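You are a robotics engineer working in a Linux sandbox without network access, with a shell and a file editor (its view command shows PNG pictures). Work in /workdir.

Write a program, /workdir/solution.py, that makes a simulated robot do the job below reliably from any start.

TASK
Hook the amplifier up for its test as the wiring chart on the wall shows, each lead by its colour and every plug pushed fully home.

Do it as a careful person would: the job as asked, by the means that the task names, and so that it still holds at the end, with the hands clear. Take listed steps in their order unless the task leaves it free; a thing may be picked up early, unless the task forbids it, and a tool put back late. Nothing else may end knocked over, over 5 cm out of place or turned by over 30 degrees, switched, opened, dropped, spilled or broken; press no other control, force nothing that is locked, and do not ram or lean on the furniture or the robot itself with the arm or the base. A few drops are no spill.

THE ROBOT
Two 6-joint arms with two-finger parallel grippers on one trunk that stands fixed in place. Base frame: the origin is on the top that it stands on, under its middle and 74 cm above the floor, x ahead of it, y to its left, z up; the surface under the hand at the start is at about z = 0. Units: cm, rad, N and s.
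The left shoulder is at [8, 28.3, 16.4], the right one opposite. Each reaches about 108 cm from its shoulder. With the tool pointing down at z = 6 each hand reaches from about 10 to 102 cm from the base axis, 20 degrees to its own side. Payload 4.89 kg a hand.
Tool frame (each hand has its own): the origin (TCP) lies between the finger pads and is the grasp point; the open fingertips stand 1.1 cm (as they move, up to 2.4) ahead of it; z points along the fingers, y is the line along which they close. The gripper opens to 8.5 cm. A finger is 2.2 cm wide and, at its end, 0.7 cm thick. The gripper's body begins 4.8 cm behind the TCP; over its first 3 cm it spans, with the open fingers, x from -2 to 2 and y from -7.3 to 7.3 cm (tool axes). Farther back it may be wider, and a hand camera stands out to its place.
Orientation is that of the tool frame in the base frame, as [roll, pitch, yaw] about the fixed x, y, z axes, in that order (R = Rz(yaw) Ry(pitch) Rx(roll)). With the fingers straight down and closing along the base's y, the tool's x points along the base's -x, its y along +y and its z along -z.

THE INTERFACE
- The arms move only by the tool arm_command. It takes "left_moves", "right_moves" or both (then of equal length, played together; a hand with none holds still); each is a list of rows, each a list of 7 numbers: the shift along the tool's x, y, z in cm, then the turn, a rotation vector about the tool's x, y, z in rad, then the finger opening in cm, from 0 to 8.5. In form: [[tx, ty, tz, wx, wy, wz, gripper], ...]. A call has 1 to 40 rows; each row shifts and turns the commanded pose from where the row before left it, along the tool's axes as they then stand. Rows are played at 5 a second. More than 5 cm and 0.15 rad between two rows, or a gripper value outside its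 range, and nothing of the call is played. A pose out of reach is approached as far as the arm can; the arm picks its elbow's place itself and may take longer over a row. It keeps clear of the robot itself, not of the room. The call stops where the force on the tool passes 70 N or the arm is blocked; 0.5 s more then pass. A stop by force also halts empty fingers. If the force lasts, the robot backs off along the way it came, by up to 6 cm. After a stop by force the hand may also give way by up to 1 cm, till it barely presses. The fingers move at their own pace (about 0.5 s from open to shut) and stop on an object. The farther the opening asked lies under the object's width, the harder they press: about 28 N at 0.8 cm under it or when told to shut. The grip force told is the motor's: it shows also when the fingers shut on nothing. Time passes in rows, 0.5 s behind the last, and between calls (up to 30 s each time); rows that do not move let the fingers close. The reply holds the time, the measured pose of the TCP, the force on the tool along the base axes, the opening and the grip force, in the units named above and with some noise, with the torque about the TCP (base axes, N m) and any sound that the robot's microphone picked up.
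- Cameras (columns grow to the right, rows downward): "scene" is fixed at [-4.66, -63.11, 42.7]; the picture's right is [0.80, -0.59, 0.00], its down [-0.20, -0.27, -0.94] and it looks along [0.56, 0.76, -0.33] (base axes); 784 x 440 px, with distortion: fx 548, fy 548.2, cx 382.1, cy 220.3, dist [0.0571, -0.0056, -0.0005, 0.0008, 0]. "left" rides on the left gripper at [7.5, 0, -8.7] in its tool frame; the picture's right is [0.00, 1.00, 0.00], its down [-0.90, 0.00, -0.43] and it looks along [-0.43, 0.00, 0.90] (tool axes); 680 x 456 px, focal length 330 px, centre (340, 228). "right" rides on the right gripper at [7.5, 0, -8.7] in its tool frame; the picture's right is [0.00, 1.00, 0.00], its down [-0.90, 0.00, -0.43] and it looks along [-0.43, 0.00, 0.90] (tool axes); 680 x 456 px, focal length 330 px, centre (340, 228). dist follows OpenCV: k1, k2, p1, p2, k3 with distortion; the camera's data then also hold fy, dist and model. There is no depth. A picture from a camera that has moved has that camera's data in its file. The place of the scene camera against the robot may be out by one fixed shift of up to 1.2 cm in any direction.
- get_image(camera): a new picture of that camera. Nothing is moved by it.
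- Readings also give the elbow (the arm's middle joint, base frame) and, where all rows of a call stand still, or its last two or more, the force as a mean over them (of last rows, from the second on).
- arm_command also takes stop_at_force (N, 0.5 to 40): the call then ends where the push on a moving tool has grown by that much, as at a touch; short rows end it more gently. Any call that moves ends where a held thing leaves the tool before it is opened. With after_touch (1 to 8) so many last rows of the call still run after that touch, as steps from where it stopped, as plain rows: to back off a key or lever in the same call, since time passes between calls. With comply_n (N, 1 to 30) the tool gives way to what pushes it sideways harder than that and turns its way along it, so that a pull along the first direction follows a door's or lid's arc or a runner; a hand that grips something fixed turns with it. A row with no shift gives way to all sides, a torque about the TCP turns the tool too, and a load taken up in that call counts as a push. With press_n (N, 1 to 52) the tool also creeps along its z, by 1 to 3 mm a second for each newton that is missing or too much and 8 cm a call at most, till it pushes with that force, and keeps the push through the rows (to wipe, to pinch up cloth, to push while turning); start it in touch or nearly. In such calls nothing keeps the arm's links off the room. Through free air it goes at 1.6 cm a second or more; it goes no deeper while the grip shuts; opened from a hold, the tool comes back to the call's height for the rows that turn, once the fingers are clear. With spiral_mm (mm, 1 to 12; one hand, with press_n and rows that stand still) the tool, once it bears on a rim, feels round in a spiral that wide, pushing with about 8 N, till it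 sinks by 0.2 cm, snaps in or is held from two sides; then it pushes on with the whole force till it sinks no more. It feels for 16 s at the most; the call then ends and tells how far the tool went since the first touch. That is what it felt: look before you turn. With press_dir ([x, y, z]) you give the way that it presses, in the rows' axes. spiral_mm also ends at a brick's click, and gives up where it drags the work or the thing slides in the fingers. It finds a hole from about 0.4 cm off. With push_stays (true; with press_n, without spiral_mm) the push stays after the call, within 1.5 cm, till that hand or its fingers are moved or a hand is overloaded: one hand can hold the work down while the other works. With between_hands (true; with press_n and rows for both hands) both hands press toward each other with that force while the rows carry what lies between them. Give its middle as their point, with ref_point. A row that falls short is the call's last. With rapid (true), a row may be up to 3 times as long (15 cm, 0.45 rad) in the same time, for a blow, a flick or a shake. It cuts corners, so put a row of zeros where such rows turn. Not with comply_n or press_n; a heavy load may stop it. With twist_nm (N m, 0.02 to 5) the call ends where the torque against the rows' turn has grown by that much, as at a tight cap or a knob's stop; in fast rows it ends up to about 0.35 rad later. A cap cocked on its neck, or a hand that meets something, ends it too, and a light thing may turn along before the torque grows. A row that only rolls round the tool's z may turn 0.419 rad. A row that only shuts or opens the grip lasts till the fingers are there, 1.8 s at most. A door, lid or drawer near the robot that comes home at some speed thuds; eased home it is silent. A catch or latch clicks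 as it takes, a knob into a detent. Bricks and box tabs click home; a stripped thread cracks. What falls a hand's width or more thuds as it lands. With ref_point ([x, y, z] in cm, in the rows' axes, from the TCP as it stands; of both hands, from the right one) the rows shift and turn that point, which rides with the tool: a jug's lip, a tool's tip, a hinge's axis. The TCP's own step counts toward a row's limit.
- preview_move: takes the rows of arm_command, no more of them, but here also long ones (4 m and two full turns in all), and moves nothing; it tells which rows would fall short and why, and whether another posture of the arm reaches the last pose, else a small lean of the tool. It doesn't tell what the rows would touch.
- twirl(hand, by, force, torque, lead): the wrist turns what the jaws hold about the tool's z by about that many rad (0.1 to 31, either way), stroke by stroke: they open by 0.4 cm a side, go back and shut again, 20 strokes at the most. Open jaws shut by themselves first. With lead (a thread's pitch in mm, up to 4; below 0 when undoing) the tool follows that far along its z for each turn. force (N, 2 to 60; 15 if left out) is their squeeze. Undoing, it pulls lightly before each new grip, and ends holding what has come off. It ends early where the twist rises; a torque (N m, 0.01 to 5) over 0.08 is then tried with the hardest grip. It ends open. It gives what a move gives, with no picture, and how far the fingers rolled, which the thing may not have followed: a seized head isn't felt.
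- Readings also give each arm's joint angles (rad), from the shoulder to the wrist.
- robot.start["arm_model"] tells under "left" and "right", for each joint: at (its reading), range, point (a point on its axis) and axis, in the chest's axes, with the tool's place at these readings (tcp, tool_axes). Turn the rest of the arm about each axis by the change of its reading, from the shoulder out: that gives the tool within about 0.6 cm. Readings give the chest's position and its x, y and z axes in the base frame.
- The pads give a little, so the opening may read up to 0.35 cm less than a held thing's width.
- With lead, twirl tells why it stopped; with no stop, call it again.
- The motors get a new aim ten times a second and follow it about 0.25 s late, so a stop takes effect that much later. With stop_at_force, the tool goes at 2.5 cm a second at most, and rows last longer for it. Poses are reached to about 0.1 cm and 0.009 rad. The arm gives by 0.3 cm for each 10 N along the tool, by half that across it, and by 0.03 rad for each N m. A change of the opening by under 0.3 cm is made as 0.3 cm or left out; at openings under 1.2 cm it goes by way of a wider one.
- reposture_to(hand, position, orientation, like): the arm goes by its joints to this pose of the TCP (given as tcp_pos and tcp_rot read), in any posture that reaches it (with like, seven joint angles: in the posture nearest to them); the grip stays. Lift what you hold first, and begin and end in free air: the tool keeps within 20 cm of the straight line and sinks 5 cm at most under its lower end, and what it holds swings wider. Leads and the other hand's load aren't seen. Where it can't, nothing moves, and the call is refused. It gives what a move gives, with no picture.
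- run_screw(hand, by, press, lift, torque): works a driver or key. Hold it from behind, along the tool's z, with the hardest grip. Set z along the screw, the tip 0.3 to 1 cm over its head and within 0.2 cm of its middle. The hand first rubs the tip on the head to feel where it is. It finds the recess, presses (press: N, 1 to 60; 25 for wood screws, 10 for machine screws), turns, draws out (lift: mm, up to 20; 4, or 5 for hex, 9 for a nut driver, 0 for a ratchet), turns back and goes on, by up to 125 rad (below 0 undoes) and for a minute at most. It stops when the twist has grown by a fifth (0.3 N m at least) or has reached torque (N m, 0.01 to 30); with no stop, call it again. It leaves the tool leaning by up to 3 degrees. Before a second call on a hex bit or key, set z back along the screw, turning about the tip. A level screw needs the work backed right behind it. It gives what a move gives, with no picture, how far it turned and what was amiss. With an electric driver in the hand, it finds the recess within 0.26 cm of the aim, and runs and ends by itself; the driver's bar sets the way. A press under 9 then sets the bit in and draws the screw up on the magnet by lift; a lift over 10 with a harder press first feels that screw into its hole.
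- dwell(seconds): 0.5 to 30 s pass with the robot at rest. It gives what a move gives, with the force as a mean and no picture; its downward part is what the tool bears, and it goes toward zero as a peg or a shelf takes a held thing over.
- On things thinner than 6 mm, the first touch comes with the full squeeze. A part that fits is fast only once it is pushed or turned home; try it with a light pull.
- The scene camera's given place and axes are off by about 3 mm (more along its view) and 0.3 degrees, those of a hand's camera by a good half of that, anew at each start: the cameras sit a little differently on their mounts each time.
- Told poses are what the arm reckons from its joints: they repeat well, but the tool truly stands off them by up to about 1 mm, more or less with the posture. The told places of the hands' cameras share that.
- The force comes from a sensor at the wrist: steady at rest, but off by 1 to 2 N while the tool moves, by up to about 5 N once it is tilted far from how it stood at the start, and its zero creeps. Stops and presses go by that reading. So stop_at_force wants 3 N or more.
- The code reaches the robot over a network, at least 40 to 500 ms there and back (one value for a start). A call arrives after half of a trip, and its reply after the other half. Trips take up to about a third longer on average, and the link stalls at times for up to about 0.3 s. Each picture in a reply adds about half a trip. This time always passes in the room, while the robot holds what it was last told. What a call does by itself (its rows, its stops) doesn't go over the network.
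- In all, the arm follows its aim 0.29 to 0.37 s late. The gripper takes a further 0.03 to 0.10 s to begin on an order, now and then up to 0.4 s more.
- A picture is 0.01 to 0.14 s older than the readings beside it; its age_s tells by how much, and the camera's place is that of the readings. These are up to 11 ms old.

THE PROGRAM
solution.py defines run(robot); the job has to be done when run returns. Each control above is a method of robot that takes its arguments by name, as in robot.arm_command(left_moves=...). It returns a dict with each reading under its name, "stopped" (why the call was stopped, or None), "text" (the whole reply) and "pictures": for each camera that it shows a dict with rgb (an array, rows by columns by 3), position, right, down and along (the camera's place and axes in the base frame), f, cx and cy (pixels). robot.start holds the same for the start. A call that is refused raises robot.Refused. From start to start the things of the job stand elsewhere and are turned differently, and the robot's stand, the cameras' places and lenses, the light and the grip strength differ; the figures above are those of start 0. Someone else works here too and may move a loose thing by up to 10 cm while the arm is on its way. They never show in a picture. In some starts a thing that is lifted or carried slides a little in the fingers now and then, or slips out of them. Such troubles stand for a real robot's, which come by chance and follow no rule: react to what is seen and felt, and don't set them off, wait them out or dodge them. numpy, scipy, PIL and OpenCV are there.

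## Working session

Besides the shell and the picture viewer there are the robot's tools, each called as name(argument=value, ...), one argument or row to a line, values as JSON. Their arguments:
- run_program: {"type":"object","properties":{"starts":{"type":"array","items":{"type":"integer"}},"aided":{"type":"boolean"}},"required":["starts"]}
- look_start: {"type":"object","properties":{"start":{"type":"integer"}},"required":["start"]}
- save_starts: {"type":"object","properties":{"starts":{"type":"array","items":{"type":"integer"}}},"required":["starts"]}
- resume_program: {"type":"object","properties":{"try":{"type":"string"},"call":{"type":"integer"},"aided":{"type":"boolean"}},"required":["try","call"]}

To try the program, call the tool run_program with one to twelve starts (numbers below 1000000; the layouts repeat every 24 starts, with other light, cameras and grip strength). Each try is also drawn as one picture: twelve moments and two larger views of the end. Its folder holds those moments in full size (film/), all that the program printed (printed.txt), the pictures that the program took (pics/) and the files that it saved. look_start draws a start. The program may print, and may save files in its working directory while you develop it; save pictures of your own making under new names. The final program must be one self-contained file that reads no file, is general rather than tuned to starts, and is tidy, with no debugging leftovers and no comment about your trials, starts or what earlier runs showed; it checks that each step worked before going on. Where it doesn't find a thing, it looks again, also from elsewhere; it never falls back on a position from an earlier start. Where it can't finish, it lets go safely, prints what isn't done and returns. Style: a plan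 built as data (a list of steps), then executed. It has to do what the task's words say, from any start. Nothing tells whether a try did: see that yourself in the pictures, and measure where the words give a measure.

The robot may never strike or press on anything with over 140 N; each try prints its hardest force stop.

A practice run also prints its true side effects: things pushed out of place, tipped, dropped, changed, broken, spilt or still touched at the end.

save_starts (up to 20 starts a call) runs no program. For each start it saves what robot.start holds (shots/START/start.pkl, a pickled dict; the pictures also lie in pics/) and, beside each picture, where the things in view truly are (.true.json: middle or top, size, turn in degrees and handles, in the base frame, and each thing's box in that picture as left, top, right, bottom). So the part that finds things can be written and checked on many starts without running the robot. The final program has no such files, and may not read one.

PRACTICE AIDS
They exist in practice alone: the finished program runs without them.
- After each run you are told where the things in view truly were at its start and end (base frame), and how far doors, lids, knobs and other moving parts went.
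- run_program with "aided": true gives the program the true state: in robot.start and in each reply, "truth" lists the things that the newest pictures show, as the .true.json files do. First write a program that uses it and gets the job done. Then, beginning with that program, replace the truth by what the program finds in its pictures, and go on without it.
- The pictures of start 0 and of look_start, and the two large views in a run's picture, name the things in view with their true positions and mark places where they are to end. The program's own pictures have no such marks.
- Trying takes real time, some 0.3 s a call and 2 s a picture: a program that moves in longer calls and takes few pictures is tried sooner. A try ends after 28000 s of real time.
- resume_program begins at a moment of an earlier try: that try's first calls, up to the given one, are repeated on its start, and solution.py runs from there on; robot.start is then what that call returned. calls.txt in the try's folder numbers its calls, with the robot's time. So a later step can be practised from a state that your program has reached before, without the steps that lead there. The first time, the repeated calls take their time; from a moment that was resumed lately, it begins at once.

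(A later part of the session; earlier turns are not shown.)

```bash
cd /workdir; sed -n 400,930p solution.py
```

```text
    cooler = np.median(-red - yellow + 0.1 * ramp(np.abs(light), 0.35, 0.6), 1 - axis)
    beyond = ndimage.binary_opening(ndimage.median_filter(cooler, 9) > 0.08, np.ones(40))
    places = (xs, ys)[axis]
    ends = places[beyond & (places > view.eye[axis])]
    return ends[0] if len(ends) else None


def find_rings(view, face, wall):
    """Centres of the sockets' light rings in a view, as points on the plane x = face."""
    step = 0.06
    ys, zs = np.arange(wall - ROW_LENGTH - 10, wall, step), np.arange(0.5, 7.5, step)
    points = plane(face, ys, zs)
    radius = np.hypot(*np.mgrid[-21:22, -21:22]) * step
    ring = (radius > RING_RADII[0]) & (radius < RING_RADII[1])
    ring = cv2.GaussianBlur(ring.astype(np.float32), (0, 0), 1.5)
    match = cv2.matchTemplate(view.colours(points).mean(-1), ring, cv2.TM_CCOEFF_NORMED)
    whole = ndimage.minimum_filter(view.sees(points), 43)[21:-21, 21:-21]
    peaks = (match == ndimage.maximum_filter(match, 41)) & (match > 0.72) & whole
    centres = []
    for i, j in np.argwhere(peaks[1:-1, 1:-1]) + 1:
        fine = [0.5 * (a - c) / (a - 2 * b + c) for a, b, c in (match[i - 1:i + 2, j], match[i, j - 1:j + 2])]
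        centres.append([face, ys[i + 21] + fine[0] * step, zs[j + 21] + fine[1] * step])
    return np.array(centres).reshape(-1, 3)


def fit_sockets(views, face, wall):
    """The sockets' centres and the camera's mount, from several views of the rings; or None."""
    sightings = []
    for index, view in enumerate(views):
        rings = find_rings(view, face, wall)
        if len(rings) >= 2:
            rings = rings[np.abs(rings[:, 2] - np.median(rings[:, 2])) < 0.6]
            sightings += [(ring[1], index, *view.pixels(ring)) for ring in rings]
    if not sightings:
        return None
    sightings = np.array(sorted(sightings, reverse=True))
    groups = np.split(sightings, np.flatnonzero(-np.diff(sightings[:, 0]) > 1.8) + 1)
    groups = [group for group in groups if len(group) >= 2]
    if len(groups) != len(SOCKETS):
        return None
    socket = np.concatenate([np.full(len(group), i) for i, group in enumerate(groups)])
    sightings = np.vstack(groups)

    def centres(values):
        x, slant, z, ys = values[6], values[7], values[8], values[9:]
        return np.column_stack([x + slant * (ys - ys.mean()), ys, np.full(len(ys), z)])

    def misses(values):
        where = centres(values)[socket]
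        out = [values[:3] / 0.4, values[3:6] / 0.008]
        for index, view in enumerate(views):
            mine = sightings[:, 1] == index
            out.append((View(view.picture, values[:6]).pixels(where[mine]) - sightings[mine, 2:]).ravel())
        return np.concatenate(out)

    guess = np.concatenate([np.zeros(6), [face, 0.0, RING_HEIGHT], [group[:, 0].mean() for group in groups]])
    fit = least_squares(misses, guess, loss="soft_l1", x_scale="jac")
    if np.median(np.abs(fit.fun)) > 1.0:
        return None
    return centres(fit.x), fit.x[:6]


def chart_lines(view, x, middle):
    """The colour of the line that leaves each socket of the chart, from left to right; or None."""
    step = 0.1
    points = plane(x, np.arange(middle + 45, middle - 45, -step), np.arange(50, 15, -step))
    colours, seen = view.colours(points).transpose(1, 0, 2), view.sees(points).T
    shade = np.log(colours.mean(-1) + 4) - np.log(np.percentile(colours.mean(-1)[seen], 70) + 4)
    boxes = ndimage.binary_opening((shade < -0.35) & seen, np.ones((7, 13)))
    widths = boxes.sum(1)
    if widths.max() < 20 / step:
        return None
    band = np.flatnonzero(widths > 0.4 * widths.max())
    columns = np.flatnonzero(boxes[band].any(0))
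    inside = slice(columns[0], columns[-1])
    votes = []
    for row in range(band[-1], band[-1] + int(5 / step)):
        strip = ndimage.gaussian_filter1d(colours[row:row + 8, inside].mean(0), 1.2, axis=0)
        light, red, yellow = tones(strip, ndimage.percentile_filter(strip, 70, (61, 1)))
        inked = ndimage.binary_closing(np.hypot(red, yellow) - light > 0.07, np.ones(6))
        middles = [(line.start + line.stop) // 2 for (line,) in ndimage.find_objects(ndimage.label(inked)[0])]
        names = [ink_name(light[at], red[at], yellow[at]) for at in middles]
        if sorted(names) == sorted(2 * list(PLUGS)):
            votes.append(tuple(names))
    best = max(set(votes), key=votes.count, default=None)
    return best if votes.count(best) >= 3 else None


def ink_name(light, red, yellow):
    """The name of a line's colour on white paper."""
    if np.hypot(red, yellow) < 0.15 + 0.1 * abs(light):
        return "black" if light < -0.55 else "white"
    hues = {"red": 0, "yellow": 80, "green": 160, "blue": 230}
    return min(hues, key=lambda name: abs(wrapped(np.arctan2(yellow, red) - np.radians(hues[name]))))


def profile(ahead, radius):
    """The radius of a plug's body, sleeve and cord, so far ahead of its front."""
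    return np.interp(ahead + BODY, [-SLEEVE - 0.1, -SLEEVE + 0.1, -0.07, 0.07], [CORD_WIDTH / 2, 0.3, 0.42, radius])


@dataclass(eq=False)
class Plug:
    """A loose plug: the middle of its body's front end, and the way that it points."""
    colour: str
    front: np.ndarray
    heading: float
    score: float
    bench: object           # the map in which it was seen

    def points(self, ahead):
        """Points of its axis, so far ahead of its front."""
        return self.front + np.multiply.outer(ahead, level(self.heading))

    @property
    def middle(self):
        return self.points(-BODY / 2)

    @cached_property
    def course(self):
        """Points 0.5 cm apart from the plug's middle along its cord, as far as that can be followed."""
        like = cv2.GaussianBlur(self.bench.likeness[self.colour], (0, 0), 1.2)
        course, heading = list(self.points(-BODY / 2 - np.arange(6) * 0.5)), self.heading + np.pi
        kinks, bends = grid(np.linspace(-0.8, 0.8, 9), np.linspace(-0.3, 0.3, 31)).T
        turns = kinks[:, None] + np.outer(bends, np.arange(1, 6))
        while len(course) < 50:
            arcs = course[-1] + np.cumsum(0.5 * level(heading + turns), 1)
            fit = self.bench.at(like, arcs) @ [0.3, 0.25, 0.2, 0.15, 0.1] - 0.4 * bends ** 2 - 0.35 * np.abs(kinks)
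            if fit.max() < 0.2:
                break
            course.append(arcs[np.argmax(fit), 0])
            heading += turns[np.argmax(fit), 0]
        return np.array(course)

    @cached_property
    def surroundings(self):
        """The map of all that lies about, apart from this plug and the near part of its cord."""
        bench, (radius, pin) = self.bench, PLUGS[self.colour]
        own = bench.stroke(self.points([-0.4, 0.4 - BODY]), 2 * radius + 0.7) | bench.stroke(self.course, 1.1)
        metal = bench.stroke(self.points([0.0, pin]), 1.3)
        layers = [like * ~(own & (name == self.colour) | metal & (name in ("white", "black")))
                  for name, like in bench.likeness.items()]
        return np.max(layers + [0.15 * ~bench.seen], 0)


class BenchMap:
    """A view laid flat at some height over the bench: how much each spot looks like each lead."""
    STEP = 0.08

    def __init__(self, view, room, height=0.7):
        self.view, self.height = view, height
        self.corner = np.array([12.0, max(view.eye[1] - 30, room.wall - ROW_LENGTH - 8)])
        points = plane(np.arange(self.corner[0], room.face - 0.2, self.STEP),
                       np.arange(self.corner[1], min(view.eye[1] + 30, room.wall - 1), self.STEP), height)
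        self.seen = view.sees(points)
        colours = cv2.GaussianBlur(view.colours(points), (0, 0), 0.8)
        shades = np.stack(tones(colours, np.median(colours[self.seen], 0)), -1)
        wood = ndimage.median_filter(shades[::8, ::8] * self.seen[::8, ::8, None], (13, 13, 1))
        light, red, yellow = np.moveaxis(shades - cv2.resize(wood, colours.shape[1::-1]), -1, 0)
        cool, grey = -red - yellow, ramp(np.hypot(red, yellow), 0.65, 0.45)
        blue = ramp(cool, 0.55, 0.95) * ramp(-yellow, 0.2, 0.4)
        green = ramp(-red, 0.35, 0.65) * ramp(yellow, -0.15, 0.1)
        black = ramp(-ndimage.grey_opening(light, 9), 0.15, 0.45) * ramp(cool, 0.06, 0.2) * grey
        fringe = ndimage.maximum_filter(np.maximum(blue, green), 7)     # where their edges make a thin dark line
        likeness = {"blue": blue, "green": green, "red": ramp(red, 0.3, 0.6),
                    "yellow": ramp(yellow, 0.35, 0.7) * ramp(red, -0.6, -0.35),
                    "white": ramp(light, 0.2, 0.5) * ramp(cool, 0.04, 0.16) * grey,
                    "black": (1 - fringe) * black + fringe * ndimage.grey_opening(black, 4)}
        self.likeness = {name: like * self.seen for name, like in likeness.items()}
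        self.covered = np.max(list(self.likeness.values()), 0)

    def at(self, layer, points, outside=0.0):
        where = (points[..., :2] - self.corner) / self.STEP
        return ndimage.map_coordinates(layer, np.moveaxis(where, -1, 0), order=1, cval=outside)

    def stroke(self, points, width):
        """The spots within a broad line through the points."""
        cells = np.round((points[:, :2] - self.corner) / self.STEP).astype(np.int32)[:, ::-1].copy()
        blank = np.zeros(self.seen.shape, np.uint8)
        return cv2.polylines(blank, [cells], False, 1, round(width / self.STEP)) > 0

    def clutter(self, layer, places, headings, length, width):
        """The area (cm2) that a layer covers in oblongs round the places; their sides count by half."""
        along, across = grid(np.arange(-length / 2, length / 2, 0.2) + 0.1,
                             np.arange(-width / 2 - 0.3, width / 2 + 0.3, 0.1) + 0.05).T
        headings = np.asarray(headings)[..., None]
        points = (places[..., None, :] + along[:, None] * level(headings)
                  + across[:, None] * level(headings + np.pi / 2))
        return 0.02 * self.at(layer, points, 0.15) @ ramp(np.abs(across) - width / 2, 0.3, -0.3)

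    def match(self, colour, guesses):
        """How well a plug's shape fits at each guess (x, y of the body's middle, and heading)."""
        radius, pin = PLUGS[colour]
        ahead, aside = grid(np.arange(-5.4, pin + 1.4, 0.16), np.arange(-1.2, 1.21, 0.12)).T
        outside = np.maximum(np.abs(aside) - profile(ahead, radius), ahead)
        inner = ramp(outside, 0.06, -0.06)
        metal = (ahead > 0) & (ahead < pin + 0.2) & (np.abs(aside) < 0.3) & (colour in ("white", "black"))
        rim = (1 - inner) * ((outside < 0.45) | (ahead > 0) & (np.abs(aside) < 0.4)) * ~metal
        ahead, aside, inner, rim = np.array([ahead, aside, inner, rim])[:, inner + rim > 0]
        cos, sin = np.cos(guesses[:, 2:]), np.sin(guesses[:, 2:])
        ahead = ahead + BODY / 2
        points = guesses[:, None, :2] + np.stack([ahead * cos - aside * sin, ahead * sin + aside * cos], -1)
        own = self.at(self.likeness[colour], points)
        covered = self.at(self.covered, points)
        spill = own @ rim - 0.6 * np.abs(own @ (rim * np.sign(aside.round(2))))     # its partner may lie beside it
        return ((0.7 * own + 0.8 * covered - 0.5) @ inner - spill) / inner.sum()

    def plug_at(self, colour, spot, aside):
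        """The plug that fits best at a spot, or so far to its side."""
        heading, slide = grid(np.arange(0, 2 * np.pi, np.pi / 15), np.arange(-1.2, 1.3, 0.3)).T
        offsets = slide[:, None] * level(heading) + aside * level(heading + np.pi / 2)
        guesses = np.column_stack([spot + offsets[:, :2], heading])
        for size in (0.2, 0.1, 0.05, 0.025, 0.0):
            scores = self.match(colour, guesses) - 0.15 * ramp(np.cos(guesses[:, 2]), 0, -0.7)
            guesses = guesses[np.argmax(scores)] + grid(*[[-1, 0, 1]] * 2, [-0.5, 0, 0.5]) * size
        x, y, heading = guesses[0]
        front, eye = np.array([x, y, self.height]) + BODY / 2 * level(heading), self.view.eye
        front = eye + (front - eye) * (eye[2] - PLUGS[colour][0]) / (eye[2] - self.height)
        return Plug(colour, front, wrapped(heading), scores.max(), self)

    def plugs(self, colour):
        """What looks like plugs of a colour, the clearest first."""
        blobs = cv2.GaussianBlur(self.likeness[colour], (0, 0), 0.5 / self.STEP)
        peaks = np.argwhere((blobs == ndimage.maximum_filter(blobs, 15)) & (blobs > 0.3))
        found = []
        for peak in peaks[np.argsort(-blobs[tuple(peaks.T)])][:10]:
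            sides = (0.0, -0.7, 0.7) if blobs[tuple(peak)] > 0.85 else (0.0,)   # a broad blob may be two
            found += [self.plug_at(colour, peak * self.STEP + self.corner, aside) for aside in sides]
        plugs = []
        for plug in sorted(found, key=lambda plug: -plug.score):
            if plug.score > 0.1 and all(nearest(other.points(np.arange(-6, 1.1, 0.5)), plug.middle) > 0.9
                                        for other in plugs):
                plugs.append(plug)
        return plugs

    def cord(self, colour):
        """Places along a lead's cord, and its direction at each."""
        like = self.likeness[colour]
        cells = np.argwhere(like[::3, ::3] > 0.6) * 3
        places = np.column_stack([cells * self.STEP + self.corner, np.full(len(cells), CORD_WIDTH / 2)])
        headings = np.arange(-np.pi / 2, np.pi / 2, np.pi / 24)
        lines = places[:, None, None] + np.linspace(-2.5, 2.5, 15)[:, None] * level(headings)[:, None]
        beside = 0.65 * level(headings + np.pi / 2)[:, None]
        fit = (self.at(like, lines) - self.at(like, lines + beside) - self.at(like, lines - beside)).mean(-1)
        clear = fit.max(1, initial=0) > 0.65
        return places[clear], headings[fit[clear].argmax(1)]

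    def standoff(self, colour, socket):
        """How far a plug stands off its socket, told by its shoulder; None if no plug is seen there."""
        radius, pin = PLUGS[colour]
        xs, gaps = np.arange(-BODY - pin - 2.5, -0.9, 0.04), np.arange(-0.4, pin, 0.04)
        widths = 0.05 * self.at(self.likeness[colour], socket + plane(xs, np.arange(-1.1, 1.11, 0.05), 0.0)).sum(1)
        ahead = xs + gaps[:, None]
        used = (ahead > -BODY - SLEEVE - 0.7) & (ahead < -0.9)
        excess = widths - 2 * profile(ahead, radius)
        excess -= np.clip(np.average(excess, 1, used), -0.15, 0.25)[:, None]
        misfit = np.average(np.abs(excess), 1, used)
        return gaps[np.argmin(misfit)] if misfit.min() < 0.15 else None

    def shows(self, plug, inset=0.0):
        """Whether a plug's place is in sight, and from steeply enough above."""
        eye = self.view.eye
        return (self.view.sees(plug.points([0.5 + inset, -BODY - SLEEVE - inset])).all()
                and abs(plug.middle[1] - eye[1]) < 0.62 * eye[2] - inset)


# ---------------------------------------------------------------- choosing what to do

@dataclass
class Hold:
    """A way to take a plug, or its cord, and to leave it elsewhere."""
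    plug: Plug                  # None where it is hidden
    take: np.ndarray            # the pose at which the fingers shut
    opening: float              # of the fingers till then
    width: float                # of what they shut on
    front: np.ndarray           # of the plug's body in the tool frame; None on a cord
    cost: float
    leave: np.ndarray = None    # the pose at which they open

    def outline(self):
        """The gripper, with the pin if it holds a plug."""
        if self.front is None:
            return hand_outline(self.width)
        tip = self.front + PLUGS[self.plug.colour][1] * np.array([-np.cos(self.take[4]), 0, np.sin(self.take[4])])
        return np.vstack([hand_outline(self.width), tip])


def cheapest(holds):
    return sorted(holds, key=lambda hold: hold.cost)


def tightness(room, poses, outline):
    """The cost of coming down to each pose: 0 with ample room, endless without any."""
    spare = room.landing_margin(poses, outline)
    return np.where(spare > 0, 1.5 * ramp(spare, 1, 0), np.inf)


def astride(places, angles, outline):
    """Poses with the fingertips just over the bench on both sides of the places, and the places' tool z."""
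    poses = poses_with(np.zeros(3), places, angles)
    along = tool_axes(poses)[:, :, 2]
    depth = (placed(outline, poses)[..., 2].min(1) - TIP_HEIGHT) / along[:, 2]
    return shifted(poses, -depth[:, None] * along), depth


def in_the_way(plug, room, places, headings, opening):
    """The cost of what else the fingers would meet; near the housings cords hang high, where they are wider."""
    near, wide = (plug.bench.clutter(plug.surroundings, places, headings, PAD + 0.3, opening + fingers)
                  for fingers in (1.4, 3.0))
    return 7 * near + 8 * near ** 2 + 2 * (wide - near) * ramp(places[..., 0], room.face - 12, room.face - 8)


def holds_on(plug, room):
    """The ways in which the arm can take a plug, the best first."""
    holds = []
    for askew in (0.0, 0.2, -0.2, 0.4, -0.4, 0.6, -0.6, 0.8, -0.8):
        if sum(hold.cost < 0.5 + 3 * askew ** 2 and hold.take[4] > 0 for hold in holds) < 3:
            holds += holds_askew(plug, room, askew)
    return cheapest(holds)


def holds_askew(plug, room, askew):
    """Holds with the hand turned against the plug; the shutting fingers turn it straight."""
    width, heading = 2 * PLUGS[plug.colour][0], wrapped(plug.heading + askew)
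    opening = width / np.cos(askew) + PAD * np.tan(abs(askew)) + SLACK
    outline = hand_outline(opening)
    tilt, roll, back = grid(np.arange(-8, 9) * 0.085, np.arange(-1, 4) * 0.075, [1.5, 1.85, 2.2]).T
    poses, depth = astride(plug.points(-back), np.column_stack([heading + 0 * tilt, tilt, roll]),
                           np.vstack([outline, hand_outline(width)]))
    fronts = np.column_stack([-back * np.cos(tilt), 0 * back, depth + back * np.sin(tilt)])
    body = back[:, None] - np.arange(0.05, BODY, 0.1)
    on_pads = ((np.abs(body * np.cos(tilt[:, None])) < PAD / 2)
               & (depth[:, None] + body * np.sin(tilt[:, None]) < fingertip(width) - 0.12))
    pinched = 0.1 * on_pads.sum(1)
    cost = (3 * askew ** 2 + 3 * (tilt - 0.1) ** 2 + 200 * abs(roll) ** 3 + 0.8 * (PAD - pinched)
            + 0.5 * abs(back - 1.85) + in_the_way(plug, room, plug.points(-back), heading, opening))
    tip_swing = (back + PLUGS[plug.colour][1]) * (np.cos(heading) - np.cos(plug.heading))
    usable = (pinched >= 0.5) & (tip_swing < max(room.face - 0.2 - plug.points(PLUGS[plug.colour][1])[0], 0.01))
    cost[usable] += tightness(room, poses[usable], outline)
    return [Hold(plug, poses[i], opening, width, fronts[i], cost[i]) for i in np.flatnonzero(usable & (cost < np.inf))]


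def into_socket(holds, room, socket):
    """Those of the holds that can bring the plug into a socket, the best first."""
    fitting, tried = [], {}
    for hold in cheapest(holds)[:400]:
        key = tuple(hold.front.round(1))
        if key not in tried:
            outline = hand_outline(hold.width + SLACK)
            home = poses_with(hold.front, room.sockets[socket], grid([0], [hold.take[4]], ROLLS))
            before = shifted(home, [-PLUGS[hold.plug.colour][1] - 1, 0, 0])
            cost = np.maximum(tightness(room, home, outline), tightness(room, before, outline)) + ROLLS
            tried[key] = home[np.argmin(cost)], cost.min()
        home, cost = tried[key]
        if cost < np.inf:
            fitting.append(replace(hold, leave=home, cost=hold.cost + cost))
    return cheapest(fitting)


def lies_crossed(plugs):
    """Whether the cords of a lead's two plugs cross each other short of its bend."""
    if len(plugs) < 2:
        return False
    one, other = (plug.course for plug in plugs)
    short = np.add.outer(np.arange(len(one)), np.arange(len(other))) < 60
    return np.linalg.norm(one[:, None] - other, axis=-1)[short].min() < 0.5


def loops(room, sockets):
    """Likely courses of a lead that is seated in two sockets: leaning left, even and leaning right."""
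    left, right = room.sockets[sockets] - [BODY + SLEEVE, 0, 0]
    share, reach = np.linspace(0, 1, 60), np.arange(3.0, 40.0, 0.5)[:, None]
    y = left[1] + (right[1] - left[1]) * share ** 2 * (3 - 2 * share)
    plugs = np.vstack([end + np.outer(np.arange(BODY + SLEEVE), [1, 0, 0]) for end in (left, right)])
    courses = []
    for lean in (-1.2, 0.0, 1.2):
        x = left[0] - 3 * reach * share * (1 - share) * (1 + lean * (share - 0.5))
        lengths = np.hypot(np.diff(x), np.diff(y)).sum(1)
        courses.append(np.vstack([plugs, np.column_stack([x[np.argmin(abs(lengths - CORD))], y, 0 * y])]))
    return np.array(courses)


def chance_covered(middles, courses):
    """How likely a lead on one of these courses would bar the fingers from plugs at these places."""
    apart = (np.asarray(middles)[..., None, None, :2] - courses[..., :2]) * [0.8, 1.0]
    return ramp(np.linalg.norm(apart, axis=-1).min(-1), 3.0, 1.9).mean(-1)


def place_costs(plug, room, middles, headings):
    """How awkward it would be to take the plug from each of these places."""
    crowded = plug.bench.clutter(plug.surroundings, middles, headings, 4.5, 5.4)
    angles = np.column_stack([headings, np.full((len(headings), 2), [0.17, 0.0])])
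    outline = hand_outline(2 * PLUGS[plug.colour][0] + SLACK)
    spare = room.margin(poses_with([0, 0, fingertip(2.0) - 0.4], middles, angles), outline)
    return 2.0 * crowded + 5 * ramp(spare, 1, -2) + 0.5 * np.abs(headings)


def onto_bench(holds, room, unwelcome):
    """Those of the holds that can lay the plug in a free and handy place, the best first."""
    if not holds:
        return []
    plug = holds[0].plug
    x, y, heading = grid(np.arange(room.face - 22, room.face - PLUGS[plug.colour][1] - 2.8),
                         plug.middle[1] + np.arange(-14, 14.1, 0.7), np.array([0, 0.6]) * plug.heading).T
    middles = np.column_stack([x, y, np.full(len(x), plug.middle[2])])
    way = np.linalg.norm(middles - plug.middle, axis=1)
    merit = place_costs(plug, room, middles, heading) + unwelcome(middles) + 0.1 * way + 2 * (way < 2)
    spots = np.argsort(merit)[:25]
    fitting = []
    for hold in holds[:12]:
        angles = np.column_stack([heading[spots], np.full((len(spots), 2), [hold.take[4], 0])])
        laid = poses_with(hold.front, middles[spots] + BODY / 2 * level(heading[spots]) + [0, 0, 0.1], angles)
        cost = merit[spots] + tightness(room, laid, hand_outline(hold.width + SLACK))
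        if cost.min() < np.inf:
            fitting.append(replace(hold, leave=laid[np.argmin(cost)], cost=hold.cost + cost.min()))
    return cheapest(fitting)


def by_the_cord(plug, room, unwelcome):
    """Ways to draw a plug to a free place by its cord, the best first."""
    course, opening = plug.course, CORD_WIDTH + SLACK
    outline = hand_outline(opening)
    holds = []
    for index in range(8, min(len(course) - 1, 36), 2):
        place = course[index] * [1, 1, 0] + [0, 0, CORD_WIDTH / 2]
        away = bearing(course[index + 1] - course[index - 1])
        askew, flip, tilt, roll = grid([-0.6, -0.3, 0, 0.3, 0.6], [0, np.pi], [-0.2, 0, 0.2, 0.4], [0, 0.1]).T
        headings = wrapped(away + flip + askew)
        poses, _ = astride(place, np.column_stack([headings, tilt, roll]), outline)
        cost = (2 * askew ** 2 + 3 * tilt ** 2 + 4 * roll + 0.3 * np.abs(headings) + tightness(room, poses, outline)
                + in_the_way(plug, room, place, headings, opening))
        take, cost = poses[np.argmin(cost)], cost.min() + 0.03 * index
        for swing in np.arange(-0.8, 0.9, 0.4) if cost < np.inf else ():
            # The plug runs along its cord's course, and then along the hand's.
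            pulls = np.arange(0.5, 15.1, 0.5)[:, None] * level(away + swing)
            track = np.vstack([course[:index + 1], course[index] + pulls])
            steps = np.arange(5, len(pulls), 2)
            leave = shifted(take, pulls[steps] + [0, 0, 0.7])
            met = plug.bench.clutter(plug.surroundings, course[index] + pulls, away + swing, 0.6, 2.2)
            total = (place_costs(plug, room, track[steps], bearing(track[steps - 2] - track[steps + 2]))
                     + np.maximum.accumulate(tightness(room, leave, outline))
                     + 2.5 * np.cumsum(np.maximum(met - 0.25, 0))[steps]
                     + unwelcome(track[steps]) + 0.05 * steps + 1.0 * abs(swing))
            if total.min() < np.inf:
                holds.append(Hold(plug, take, opening, CORD_WIDTH, None, cost + total.min(), leave[np.argmin(total)]))
    return cheapest(holds)


def out_by_the_cord(bench, room, colour, remoteness):
    """Ways to lift a cord and lay it down farther from the housings, the best first."""
    places, headings = bench.cord(colour)
    if not len(places):
        return []
    opening = CORD_WIDTH + 1.3 * SLACK
    outline = hand_outline(opening)
    others = np.max([like for name, like in bench.likeness.items() if name != colour], 0)
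    cost = (remoteness(places) + 5 * bench.clutter(others, places, headings, PAD + 0.3, opening + 1.4)
            + 0.1 * np.linalg.norm(places[:, :2] - bench.view.eye[:2], axis=1))
    anchors = room.sockets[[socket for socket, seated in room.seated.items() if seated == colour]]
    askew, tilt = grid([-0.5, 0, 0.5], [0, 0.2, 0.4]).T
    pulls = grid(np.arange(-15, -4.9, 2), np.arange(-12, 12.1, 2), [0])
    holds = []
    for index in np.argsort(cost + 50 * (room.distance(places) < 1.5))[:240:4]:
        place = places[index]
        takes = astride(place, np.column_stack([headings[index] + askew, tilt, 0 * tilt]), outline)[0]
        taking = 2 * askew ** 2 + 2 * tilt ** 2 + tightness(room, takes, outline)
        take = takes[np.argmin(taking)]
        stretch = sum(np.linalg.norm(place + pulls - anchor, axis=1) - np.linalg.norm(place - anchor)
                      for anchor in anchors)
        laying = (tightness(room, shifted(take, pulls), outline) + 0.25 * pulls[:, 0] + 0.05 * np.abs(pulls[:, 1])
                  + 0.5 * np.maximum(stretch, 0) + np.maximum(bench.corner[0] + 3 - place[0] - pulls[:, 0], 0))
        if taking.min() + laying.min() < np.inf:
            leave = shifted(take, pulls[np.argmin(laying)] + [0, 0, 2.0])
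            holds.append(Hold(None, take, opening, CORD_WIDTH, None, cost[index] + taking.min() + laying.min(), leave))
    return cheapest(holds)


# ---------------------------------------------------------------- the job

class Job:
    """What is known of the bench, and the steps that the plan is made of."""

    def __init__(self, robot):
        self.robot = robot
        self.hand = Hand(robot, "left")
        self.room = Room(robot.start)
        self.mount = np.zeros(6)
        self.chart = None       # the lead's colour for each socket
        self.order = []         # in which the leads are connected
        self.loose = []         # the loose plugs as last seen
        self.home = set()       # the sockets whose plugs have snapped home
        self.doubtful = set()   # the sockets whose plugs are to be pressed once more
        self.depths = {}        # how deep the fingers got when pressing the plug in a socket
        self.unplugged = set()  # the sockets whose plugs have been pulled out for a new try
        self.misses = []        # where the fingers have failed to take hold
        self.fruitless = 0      # how many goes at a plug there have been since one went in
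        self.caught = set()     # the leads that could not be carried by a plug when last tried

    def travel(self, goal, outline=None, **options):
        """Go to a pose through free air, with the outline given if the hand holds something."""
        hand, yield_to_pull = self.hand, partial(self.give_way, outline)
        if outline is None:
            outline, yield_to_pull = hand_outline(hand.opening), self.shed
        if self.room.seated:
            options.setdefault("stop_at_force", TUG)
        for route in self.room.routes(hand.pose, goal, outline):
            if hand.can_reach(route):
                if hand.move(route, **options)["stopped"]:
                    yield_to_pull(hand.force)
                if not hand.is_at(goal):
                    raise Setback("the arm was held up on its way")
                return
        raise Setback("no clear way for the arm")

    def edge(self, shift, outline, step=1.0):
        """Move gently by a shift, or by as much of it as there is room for; tell whether nothing held it up."""
        way = shifted(self.hand.pose, np.outer(np.linspace(0, 1, 20), shift))
        return not self.hand.move(self.room.farthest(way, outline), step, stop_at_force=6)["stopped"]

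    def give_way(self, outline, pull):
        """Follow a cord's pull a little and sink, so that it goes slack."""
        high = placed(outline, self.hand.pose)[:, 2].min() - TRAVEL_HEIGHT - 0.5
        self.edge(4 * level(bearing(pull)) - [0, 0, np.clip(high, 0, 8)], outline)

    def shed(self, pull):
        """Get a cord off the empty fingers: open them wide, give way to it and rise straight up."""
        hand = self.hand
        for _ in range(4):
            if self.room.margin(hand.pose, hand_outline(WIDE))[0] > 0:
                hand.set_grip(WIDE)
            self.give_way(hand_outline(hand.grip), pull)
```

```bash
cd /workdir; sed -n 930,1460p solution.py
```

```text
            self.give_way(hand_outline(hand.grip), pull)
            if self.edge([0, 0, 14], hand_outline(hand.grip)):
                return
            pull = hand.force

    def picture(self):
        return View(self.robot.get_image(camera="left")["pictures"]["left"], self.mount)

    def look_at(self, target, angles, distance):
        """A picture of the target from about this distance, with about these tool angles."""
        choices = grid(np.arange(-0.6, 0.7, 0.3), np.arange(-0.45, 0.31, 0.15), np.arange(-0.15, 0.7, 0.15),
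                       [0, 4, 8], [-0.5, -0.25, 0, 0.25, 0.5])
        choices = choices[np.argsort(choices ** 2 @ [1, 6, 6, 0.01, 3.5])]
        aim = np.column_stack([choices[:, 4], np.full(len(choices), -0.27), np.ones(len(choices))])
        aim *= ((distance + choices[:, 3]) / np.linalg.norm(aim, axis=1))[:, None]
        poses = poses_with(CAMERA_AT + aim @ CAMERA_AXES.T, target, angles + choices[:, :3])
        for batch in np.array_split(poses, 20):
            for pose in batch[self.room.margin(batch, hand_outline(self.hand.opening), TRAVEL_HEIGHT + 1) > 1][:2]:
                try:
                    self.travel(pose)
                    return self.picture()
                except Setback:
                    continue
        raise Setback("no place to look from")

    def park(self):
        right = Hand(self.robot, "right")
        right.move(PARKED)
        if not right.is_at(PARKED[-1]):
            raise Setback("the right arm is not out of the way")

    def find_bench(self):
        """Find the side wall and the housings' fronts, from up where the hand starts."""
        view = self.picture()
        face, edge = bench_ends(view, 0), bench_ends(view, 1)
        if face is None or edge is None:
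            self.hand.move(shifted(self.hand.pose, [0, -4, 2]))
            raise Setback("the ends of the bench are not in sight")
        self.room.face, self.room.wall = face + 0.2, edge + 0.8

    def survey(self):
        """Find the sockets, and with them how the camera sits on the hand."""
        room = self.room
        for along, turn, back in ELSEWHERE:
            views = [self.look_at([room.face, room.wall - aside - along, RING_HEIGHT],
                                  [heading + turn, tilt, roll], distance + back)
                     for aside, heading, tilt, roll, distance in SURVEY]
            found = fit_sockets(views, room.face, room.wall)
            if found:
                room.sockets, self.mount = found
                room.face = room.sockets[:, 0].mean()
                return
        raise Setback("the sockets were not all found")

    def read_chart(self):
        """Read from the chart which lead goes into each socket."""
        x, middle = self.room.face + BACK_WALL, self.room.sockets[:, 1].mean() - 3
        for along, turn, back in ELSEWHERE:
            view = self.look_at([x, middle - along, 30.0], [turn, 1.25, 0.0], 36 + back)
            self.chart = chart_lines(view, x, middle)
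            if self.chart:
                return
        raise Setback("the chart could not be read")

    # Loose plugs

    def sockets_of(self, colour):
        return [socket for socket, wanted in enumerate(self.chart) if wanted == colour]

    def free_sockets(self, colour):
        return [socket for socket in self.sockets_of(colour) if socket not in self.room.seated]

    def plugs_of(self, colour):
        return [plug for plug in self.loose if plug.colour == colour]

    def scan(self, place, distance, least):
        """Look down at a place and note which loose plugs lie there now."""
        room = self.room
        bench = BenchMap(self.look_at([*place[:2], 0.0], FROM_ABOVE, distance), room)
        pixels, loose = bench.view.pixels, []
        for colour in filter(self.free_sockets, PLUGS):
            seated = [pixels(room.sockets[i] - [2, 0, 0]) for i, c in room.seated.items() if c == colour]
            shown = [plug for plug in bench.plugs(colour) if plug.score > least and bench.shows(plug)
                     and all(np.linalg.norm(at - pixels(plug.middle)) > 25 for at in seated)]
            elsewhere = [plug for plug in self.plugs_of(colour) if not bench.shows(plug, 1.0)
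                         and all(np.linalg.norm(plug.middle - other.middle) > 2.5 for other in shown)]
            loose += sorted(shown + elsewhere, key=lambda plug: plug.score < CLEARLY)[:2 - len(seated)]
        self.loose = loose
        return bench

    def scans(self, rounds):
        """Look the bench over, the nearest places first."""
        room = self.room
        for back, distance, least in rounds:
            ys = room.sockets[0, 1] - np.arange(0.25 * distance, ROW_LENGTH - 0.25 * distance, 0.8 * distance)
            for y in sorted(ys, key=lambda y: abs(y - self.hand.pose[1])):
                yield self.scan([room.face - back, y], distance, least)

    def search(self, colours, rounds=SEARCH):
        """Look till these leads' loose plugs are all known, or the rounds are over."""
        for _ in itertools.chain([None], self.scans(rounds)):
            if all(len(self.plugs_of(colour)) >= len(self.free_sockets(colour)) for colour in colours):
                return

    def close_look(self, plug):
        """The plug as it lies now, seen from right above; None if it is not there."""
        for _ in range(3):
            was = plug.middle
            bench = self.scan(plug.points(-BODY - 1.0), 26, min(CLEARLY, max(plug.score - 0.1, 0.28)))
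            shown = [other for other in self.plugs_of(plug.colour) if other.bench is bench]
            if not shown:
                break
            plug = min(shown, key=lambda other: np.linalg.norm(other.middle - was))
            if np.linalg.norm(plug.middle - was) < 3.5:
                return plug
        self.loose = [other for other in self.loose if other.colour != plug.colour]
        return None

    def choose_order(self):
        """Order the leads so that few plugs are under other leads when their turn comes."""
        self.search(PLUGS, SEARCH[:2])
        harm = Counter()
        for first, then in itertools.permutations(PLUGS, 2):
            courses = loops(self.room, self.sockets_of(first))
            left, right = self.room.sockets[self.sockets_of(first), 1]
            for plug in self.plugs_of(then):
                hampered = chance_covered(plug.middle, courses) + 0.4 * (right < plug.middle[1] < left)
                hard_to_see, hard_to_reach = then == "black", ramp(self.room.wall - plug.middle[1], 14, 8)
                harm[first, then] += hampered * (1 + hard_to_see + hard_to_reach)
            if lies_crossed(self.plugs_of(first)):      # it will keep a curl, which can get behind later plugs
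                harm[first, then] += 4 * any(right < y < left for y in self.room.sockets[self.sockets_of(then), 1])
            for plug in self.plugs_of(first):
                under = plug.bench.clutter(plug.bench.likeness[then], plug.points(-1.8), plug.heading, 4.0, 4.0)
                harm[first, then] += min(1.2, 2 * under)
        self.order = min(itertools.permutations(PLUGS),
                         key=lambda order: sum(harm[pair] for pair in itertools.combinations(order, 2)))

    def next_pair(self, colour):
        """The plug to be connected next and its socket: the first one is to open the lead's bend."""
        plugs, sockets = sorted(self.plugs_of(colour), key=lambda plug: -plug.middle[1]), self.free_sockets(colour)
        ys = self.room.sockets[sockets, 1]
        if len(plugs) == 1:
            return plugs[0], sockets[np.argmin(abs(ys - plugs[0].middle[1]))]
        spread = [ys[0] - plugs[1].middle[1], plugs[0].middle[1] - ys[1]]
        side = np.argmin(spread) if min(spread) > 5.5 else np.argmax(spread)
        return plugs[side], sockets[side]

    # Handling

    def let_go(self, opening):
        """Open the fingers and rise to the height of travel, with no cord hanging on."""
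        hand = self.hand
        hand.set_grip(opening)
        if hand.move(raised(hand.pose, hand_outline(opening)), 2.0, stop_at_force=6)["stopped"]:
            self.shed(hand.force)

    def is_holding(self, hold):
        return -0.3 < self.hand.opening - hold.width < 0.15

    def with_misses(self, holds):
        """The holds, with those put back that are like one that has failed."""
        return cheapest(replace(hold, cost=hold.cost + 2.5 * sum(np.linalg.norm(hold.take[:2] - miss) < 1.5
                                                                 for miss in self.misses)) for hold in holds)

    @contextmanager
    def taken(self, holds):
        """Take hold in the first way that the arm can manage; let go and rise afterwards."""
        hand = self.hand
        self.misses.append(holds[0].take[:2])
        for hold in holds[:6]:
            above = raised(hold.take, hand_outline(hold.opening))
            if hand.can_reach([above, hold.take]):
                break
        else:
            raise Setback("the plug is out of reach")
        hand.grip = hold.opening
        self.travel(above)
        try:
            free = hand.force
            hand.move(hold.take, 0.5, stop_at_force=8)
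            high = hand.pose[2] - hold.take[2]
            if high > 0.3:
                raise Setback("something is in the fingers' way")
            if hand.force[2] - free[2] > 3.5:   # the fingertips rest on something
                hand.move(shifted(hold.take, [0, 0, high + 0.2]))
            elif np.abs(hand.pose - hold.take)[:3].max() > 0.08:
                hand.move(hold.take)
            hand.set_grip(0.0)
            if hold.front is None and not self.is_holding(hold):    # a cord may hang higher up
                hand.set_grip(hold.opening)
                hand.move(shifted(hold.take, [0, 0, 2.0]), stop_at_force=8)
                hand.set_grip(0.0)
            if not self.is_holding(hold):
                raise Setback("the fingers did not take a clean hold")
            self.misses.pop()
            yield hold
        finally:
            self.let_go(hold.width + SLACK)

    def carry(self, hold, goal, harder=0.0):
        """Lift what is held and bring it down to a pose; where its cord catches, go by a higher way."""
        hand, room, outline = self.hand, self.room, hold.outline()
        for extra, tug in (np.array(CARRYING) + [0, harder]).tolist():
            with suppress(Setback):
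                hand.move(room.over(hand.pose, outline, extra), 2.0, stop_at_force=tug)
                self.travel(room.over(goal, outline, extra), outline, stop_at_force=tug)
                hand.move(goal, 1.0, stop_at_force=tug)
            if not self.is_holding(hold):
                raise Setback("the lead slipped out of the fingers")
            if hand.is_at(goal):
                return
        raise Caught("the lead could not be carried there")

    def draw_out(self, hold):
        """Draw the held plug back if its front lies under something."""
        plug, pin = hold.plug, PLUGS[hold.plug.colour][1]
        if plug.bench.clutter(plug.surroundings, plug.points(pin / 2), plug.heading, pin + 1.6, 2.8) > 0.25:
            self.edge([0, 0, 0.2] - (pin + 1.3) * level(plug.heading), hold.outline(), 0.5)

    def lower(self, hold):
        """Bring what is held as near the bench as it gets, so that it does not fall."""
        if self.is_holding(hold):
            self.edge([0, 0, hold.take[2] + 0.5 - self.hand.pose[2]], hold.outline())

    def put_back(self, hold):
        """Lay the held plug down where it came from, or failing that where the hand is."""
        try:
            self.carry(hold, shifted(hold.take, [0, 0, 0.2]))
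        except Setback:
            self.lower(hold)

    @contextmanager
    def lifted(self, holds):
        """Take a plug in order to carry it, and put it back if that comes to nothing."""
        with self.taken(holds) as hold:
            try:
                self.draw_out(hold)
                yield hold
            except Setback as setback:
                if isinstance(setback, Caught):
                    self.caught.add(hold.plug.colour)
                if self.is_holding(hold):
                    self.put_back(hold)
                raise

    def move_aside(self, holds):
        """Bring a plug to another place on the bench, and expect it there."""
        if holds[0].front is None:
            with self.taken([hold for hold in holds if hold.front is None]) as hold:
                self.hand.move([shifted(hold.take, [0, 0, 0.7]), hold.leave], 0.5, stop_at_force=8)
        else:
            with self.lifted([hold for hold in holds if hold.front is not None]) as hold:
                self.carry(hold, hold.leave)
        hold.plug.front = hold.plug.front + (hold.leave - hold.take)[:3] * [1, 1, 0]

    def advance(self, step, free, angles):
        """A step toward the socket that gives way to the sideways load and keeps the hand's angles."""
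        hand = self.hand
        return hand.nudge([step, 0, 0] + GIVE * (hand.force - free), (angles + hand.pose[3:]) / 2)

    def enter(self, hold):
        """Bring the pin into the socket under a light push; if it meets the rim, feel round for the hole."""
        hand, pin = self.hand, PLUGS[hold.plug.colour][1]
        inside, ahead = hold.leave[0] - 0.6 * pin, tool_axes(hand.pose)[0].tolist()
        hand.stand(int(8 + 3 * pin), press_n=7, press_dir=ahead)
        entered = hand.pose[0] > inside
        if not entered:
            text = hand.stand(5, press_n=8, spiral_mm=7, press_dir=ahead)["text"]
            entered = hand.pose[0] > inside or "it sank" in text or "snap" in text
        if not entered and self.is_holding(hold):
            hand.move(shifted(hand.pose, [-pin - 0.7, 0, 0]), 0.5)
            raise Setback("the pin did not find the hole")

    def push(self, home, free, most, snaps):
        """Push to a pose or a little beyond, till one more snap and then firmly; tell the peak force and depth."""
        hand, stalled, peak = self.hand, 0, 0.0
        for _ in range(45):
            heard, force = hand.snaps > snaps, free[0] - hand.force[0]
            self.advance(0.0 if force > most else 0.2, free, home[3:])
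            stalled, peak = stalled + (force > most), max(peak, force)
            if heard and force > FIRM or stalled > 8 or hand.pose[0] > home[0] + 0.6:
                break
        force, depth = free[0] - hand.force[0], hand.pose[0] - home[0]
        self.advance(-0.02 * max(force, 0), free, home[3:])
        return peak, depth

    def insert(self, holds, socket):
        """Take a plug, bring it to the socket and push it in as far as the grip allows."""
        hand, pin = self.hand, PLUGS[holds[0].plug.colour][1]
        with self.lifted(holds) as hold:
            self.carry(hold, shifted(hold.leave, [-pin - 0.7, 0, 0]))
            free, snaps = hand.force, hand.snaps
            self.enter(hold)
            self.loose.remove(hold.plug)
            self.room.seated[socket] = hold.plug.colour
            if self.is_holding(hold):
                self.push(hold.leave, free, 30, snaps)
            if hand.snaps > snaps:
                self.home.add(socket)
            if pin < SHORT_PIN:
                self.doubtful.add(socket)

    def press(self, socket):
        """Push a plug that may not be home yet, with the fingers' edges behind its body."""
        hand, room = self.hand, self.room
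        if socket not in room.seated or socket in self.home - self.doubtful:
            return
        radius, pin = PLUGS[room.seated[socket]]
        others, outline = room.without(socket), hand_outline(2 * radius + SLACK)
        homes = poses_with([-BODY - PAD / 2, 0, 1.4], room.sockets[socket], grid([0], [0], ROLLS))
        behind = shifted(homes, [-pin, 0, 0])
        cost = tightness(others, homes, outline) + tightness(others, behind, outline) + ROLLS
        best = np.argmin(cost)
        if cost[best] == np.inf:
            raise Setback("there is no room behind the plug")
        hand.grip = 2 * radius + SLACK
        self.travel(raised(behind[best], outline))
        try:
            hand.move(behind[best], 0.5, stop_at_force=6)
            if not hand.is_at(behind[best]):
                raise Setback("something is in the fingers' way")
            hand.set_grip(0.85)
            snaps = hand.snaps
            peak, depth = self.push(homes[best], hand.force, 46, snaps)
        finally:
            self.let_go(2 * radius + SLACK)
        if hand.snaps > snaps or peak > 15:
            self.judge(socket, hand.snaps > snaps, depth)
        else:
            self.vacate(socket)

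    def judge(self, socket, snapped, depth):
        """Tell from a press whether the plug is home, and pull it out if it cannot get there."""
        if snapped:
            self.home.add(socket)
        if socket in self.home and depth > 0.5:
            raise Setback("the fingers slid past the plug")
        self.depths[socket] = depth
        pinching = 0.08 < np.median(list(self.depths.values())) - depth < 0.5   # held off by a cord behind it
        self.doubtful = self.doubtful | {socket} if pinching else self.doubtful - {socket}
        if socket not in self.home or pinching and not snapped and socket not in self.unplugged:
            self.unplug(socket)

    def vacate(self, socket):
        """Note that a socket is empty again."""
        del self.room.seated[socket]
        self.home.discard(socket)
        self.doubtful.discard(socket)
        self.depths.pop(socket, None)

    def unplug(self, socket):
        """Pull out a plug that will not go home, and lay it on the bench for a new try."""
        hand, others, colour = self.hand, self.room.without(socket), self.room.seated[socket]
        radius, pin = PLUGS[colour]
        self.unplugged.add(socket)
        place = others.sockets[socket] * [1, 1, 0] + [-pin - 6, 0, radius]
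        plug = Plug(colour, place, 0.0, 1.0, self.scan(place - [4, 0, 0], 26, CLEARLY))
        holds = into_socket(holds_askew(plug, others, 0.0), others, socket)[:1]
        laid = onto_bench(holds, others, partial(self.unwelcome, plug, []))
        if not laid:
            raise Setback(f"the plug sticks in {SOCKETS[socket][0]}")
        with self.taken([replace(laid[0], take=holds[0].leave)]) as hold:
            out = shifted(hold.take, [-pin - 1.5, 0, 0])
            hand.move(out, 0.2, stop_at_force=30)
            if not hand.is_at(out) or not self.is_holding(hold):
                raise Setback(f"the plug sticks in {SOCKETS[socket][0]}")
            self.vacate(socket)
            self.put_back(replace(hold, take=hold.leave))

    # Leads

    def unwelcome(self, plug, first, middles):
        """The cost of a plug's places: under leads that go first, past its partner, its cord on other plugs."""
        cost = 5 * sum(chance_covered(middles, loops(self.room, self.sockets_of(colour))) for colour in first)
        behind = np.arange(2.0, 12.0)[:, None]
        cords = middles[:, None] - behind * [1, 0, 0] + (plug.middle - middles[:, None]) * (behind / 16) ** 2
        for other in self.loose:
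            if other is not plug:
                cost = cost + 4 * ramp(np.linalg.norm(cords - other.middle, axis=-1).min(1), 2.6, 1.8)
            if other is not plug and other.colour == plug.colour:
                side = np.sign(plug.middle[1] - other.middle[1])
                cost = cost + 8 * ramp(side * (middles[:, 1] - other.middle[1]), 3.2, 0.5)
        return cost

    def clear_way(self, colour):
        """Lay aside the loose plugs over which this lead would come to lie."""
        self.loose = []
        self.search(PLUGS, SEARCH[:1])
        courses = loops(self.room, self.sockets_of(colour))
        for plug in [plug for plug in self.loose if plug.colour != colour]:
            plug = chance_covered(plug.middle, courses) > 0.55 and self.close_look(plug)
            if plug:
                first = {colour, *filter(self.free_sockets, self.order[:self.order.index(plug.colour)])}
                unwelcome = partial(self.unwelcome, plug, first)
                holds = onto_bench(holds_on(plug, self.room), self.room, unwelcome)
                if holds and holds[0].cost < min(unwelcome(plug.middle[None])[0], 5):
                    with suppress(Setback):
                        self.move_aside(holds)

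    def fish_out(self, colour, plug=None):
        """Lift a lead's loose end into the open by its cord, as its plug is hidden, caught or hard to get at."""
        room = self.room
        self.caught.discard(colour)

        def remoteness(places):
            if plug:
                return 0.3 * np.abs(np.linalg.norm(places - plug.middle, axis=1) - 9)
            return sum(0.3 * np.abs(np.linalg.norm(places - room.sockets[socket], axis=1) - 28)
                       for socket in self.sockets_of(colour) if socket in room.seated)

        def holds_in(benches):
            holds = self.with_misses(hold for bench in benches
                                     for hold in out_by_the_cord(bench, room, colour, remoteness))
            if not holds:
                raise Setback(f"the {colour} lead's loose end is out of reach")
            return holds

        place = plug.points(-BODY - 3) if plug else holds_in(self.scans(SEARCH[:1]))[0].take
        holds = holds_in([self.scan(place, 26, CLEARLY)])
        if np.linalg.norm(holds[0].take[:2] - place[:2]) > 2.5:
            holds = holds_in([self.scan(holds[0].take, 26, CLEARLY)])
        self.loose = [other for other in self.loose if other.colour != colour]
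        with self.taken(holds) as hold:
            self.misses.append(hold.take[:2])
            try:
                self.carry(hold, hold.leave, min(1.5 * self.fruitless, 8))
            except Caught:
                self.lower(hold)
                raise

    def connect_plug(self, plug, socket):
        """Put a plug into its socket or, if it lies badly for that, bring it to a handier place."""
        room = self.room
        holds = self.with_misses(holds_on(plug, room))
        direct = into_socket(holds, room, socket)
        cost = direct[0].cost - self.fruitless if direct else np.inf
        aside = []
        if cost > HANDY:
            unwelcome = partial(self.unwelcome, plug, [])
            aside = cheapest(onto_bench(holds, room, unwelcome) + self.with_misses(by_the_cord(plug, room, unwelcome)))
        least = min([cost] + [hold.cost for hold in aside])
        self.fruitless += 1
        if plug.colour in self.caught or least > AWKWARD + 2 * self.fruitless or self.fruitless % 5 == 0:
            self.fish_out(plug.colour, plug)
        elif aside and aside[0].cost < cost + 1:
            self.move_aside(aside)
        else:
            self.insert(direct, socket)
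            self.press(socket)
            if socket in room.seated:
                self.fruitless = 0

    def connect(self, colour):
        """Bring a lead's loose plugs into their sockets."""
        missed = False      # whether the last close look found nothing
        for _ in range(12):
            if not self.free_sockets(colour):
                return
            self.search([colour])
            sighted, socket = self.next_pair(colour) if self.plugs_of(colour) else (None, None)
            plug = sighted and self.close_look(sighted)
            if plug:
                self.connect_plug(plug, socket)
            elif missed or not sighted:
                self.fruitless += 1
                self.fish_out(colour)
            missed = not (plug or missed)
        raise Setback(f"the {colour} lead is not connected yet")

    def catch_up(self, colour):
        """Have another go at the leads before this one that had to be left, if their plugs are in plain sight."""
        for earlier in filter(self.free_sockets, self.order[:self.order.index(colour)]):
            self.loose = []
            self.search([earlier], SEARCH[:1])
            if len(self.plugs_of(earlier)) == len(self.free_sockets(earlier)):
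                self.caught.discard(earlier)
                with suppress(Setback):
                    self.connect(earlier)

    def inspect(self):
        """See from above which sockets have their plugs, and which of these may not be fully home."""
        room, bench, gaps = self.room, None, {}
        for socket, centre in enumerate(room.sockets):
            if bench is None or abs(bench.view.eye[1] - centre[1]) > 8:
                bench = BenchMap(self.look_at(centre - [3, 5, 0], FROM_ABOVE, 24), room, centre[2])
            gap = bench.standoff(self.chart[socket], centre)
            if gap is not None:
                room.seated[socket], gaps[socket] = self.chart[socket], gap
        flush = min(np.median([0.0, *gaps.values()]), 0.0)
        self.doubtful |= {socket for socket in self.home
                          if gaps.get(socket, np.inf) > flush + 0.11 or PLUGS[self.chart[socket]][1] < SHORT_PIN}

    def withdraw(self):
        self.travel(np.array([self.room.face - 12, self.room.wall - 30, 30, 0, 0, 0]))

    def plan(self):
        """The steps for what is left to do."""
        steps = []
        for colour in filter(self.free_sockets, self.order):
            steps += [("clear_way", colour), ("connect", colour), ("catch_up", colour)]
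        return steps + [("inspect",)] + [("press", socket) for socket in range(len(SOCKETS))] + [("withdraw",)]

    def execute(self, steps, needed=False):
        """Carry the steps out, each with several tries; tell whether all worked."""
        worked = True
        for name, *arguments in steps:
            for _ in range(TRIES):
                try:
                    getattr(self, name)(*arguments)
                    break
                except (Setback, self.robot.Refused) as setback:
                    print(name, *arguments, "-", setback)
            else:
                worked = False
                if needed:
                    break
        return worked


def run(robot):
    job = Job(robot)
    if not job.execute([("park",), ("find_bench",), ("survey",), ("read_chart",), ("choose_order",)], needed=True):
        print("Not done: no lead is connected.")
        return
    for _ in range(ROUNDS):
        job.execute(job.plan())
        undone = [name for socket, (name, _) in enumerate(SOCKETS) if socket not in job.home - job.doubtful]
        if not undone:
            print("All six leads are connected and every plug is home.")
            return
    print("Not done: no plug is fully home in", ", ".join(undone))
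```

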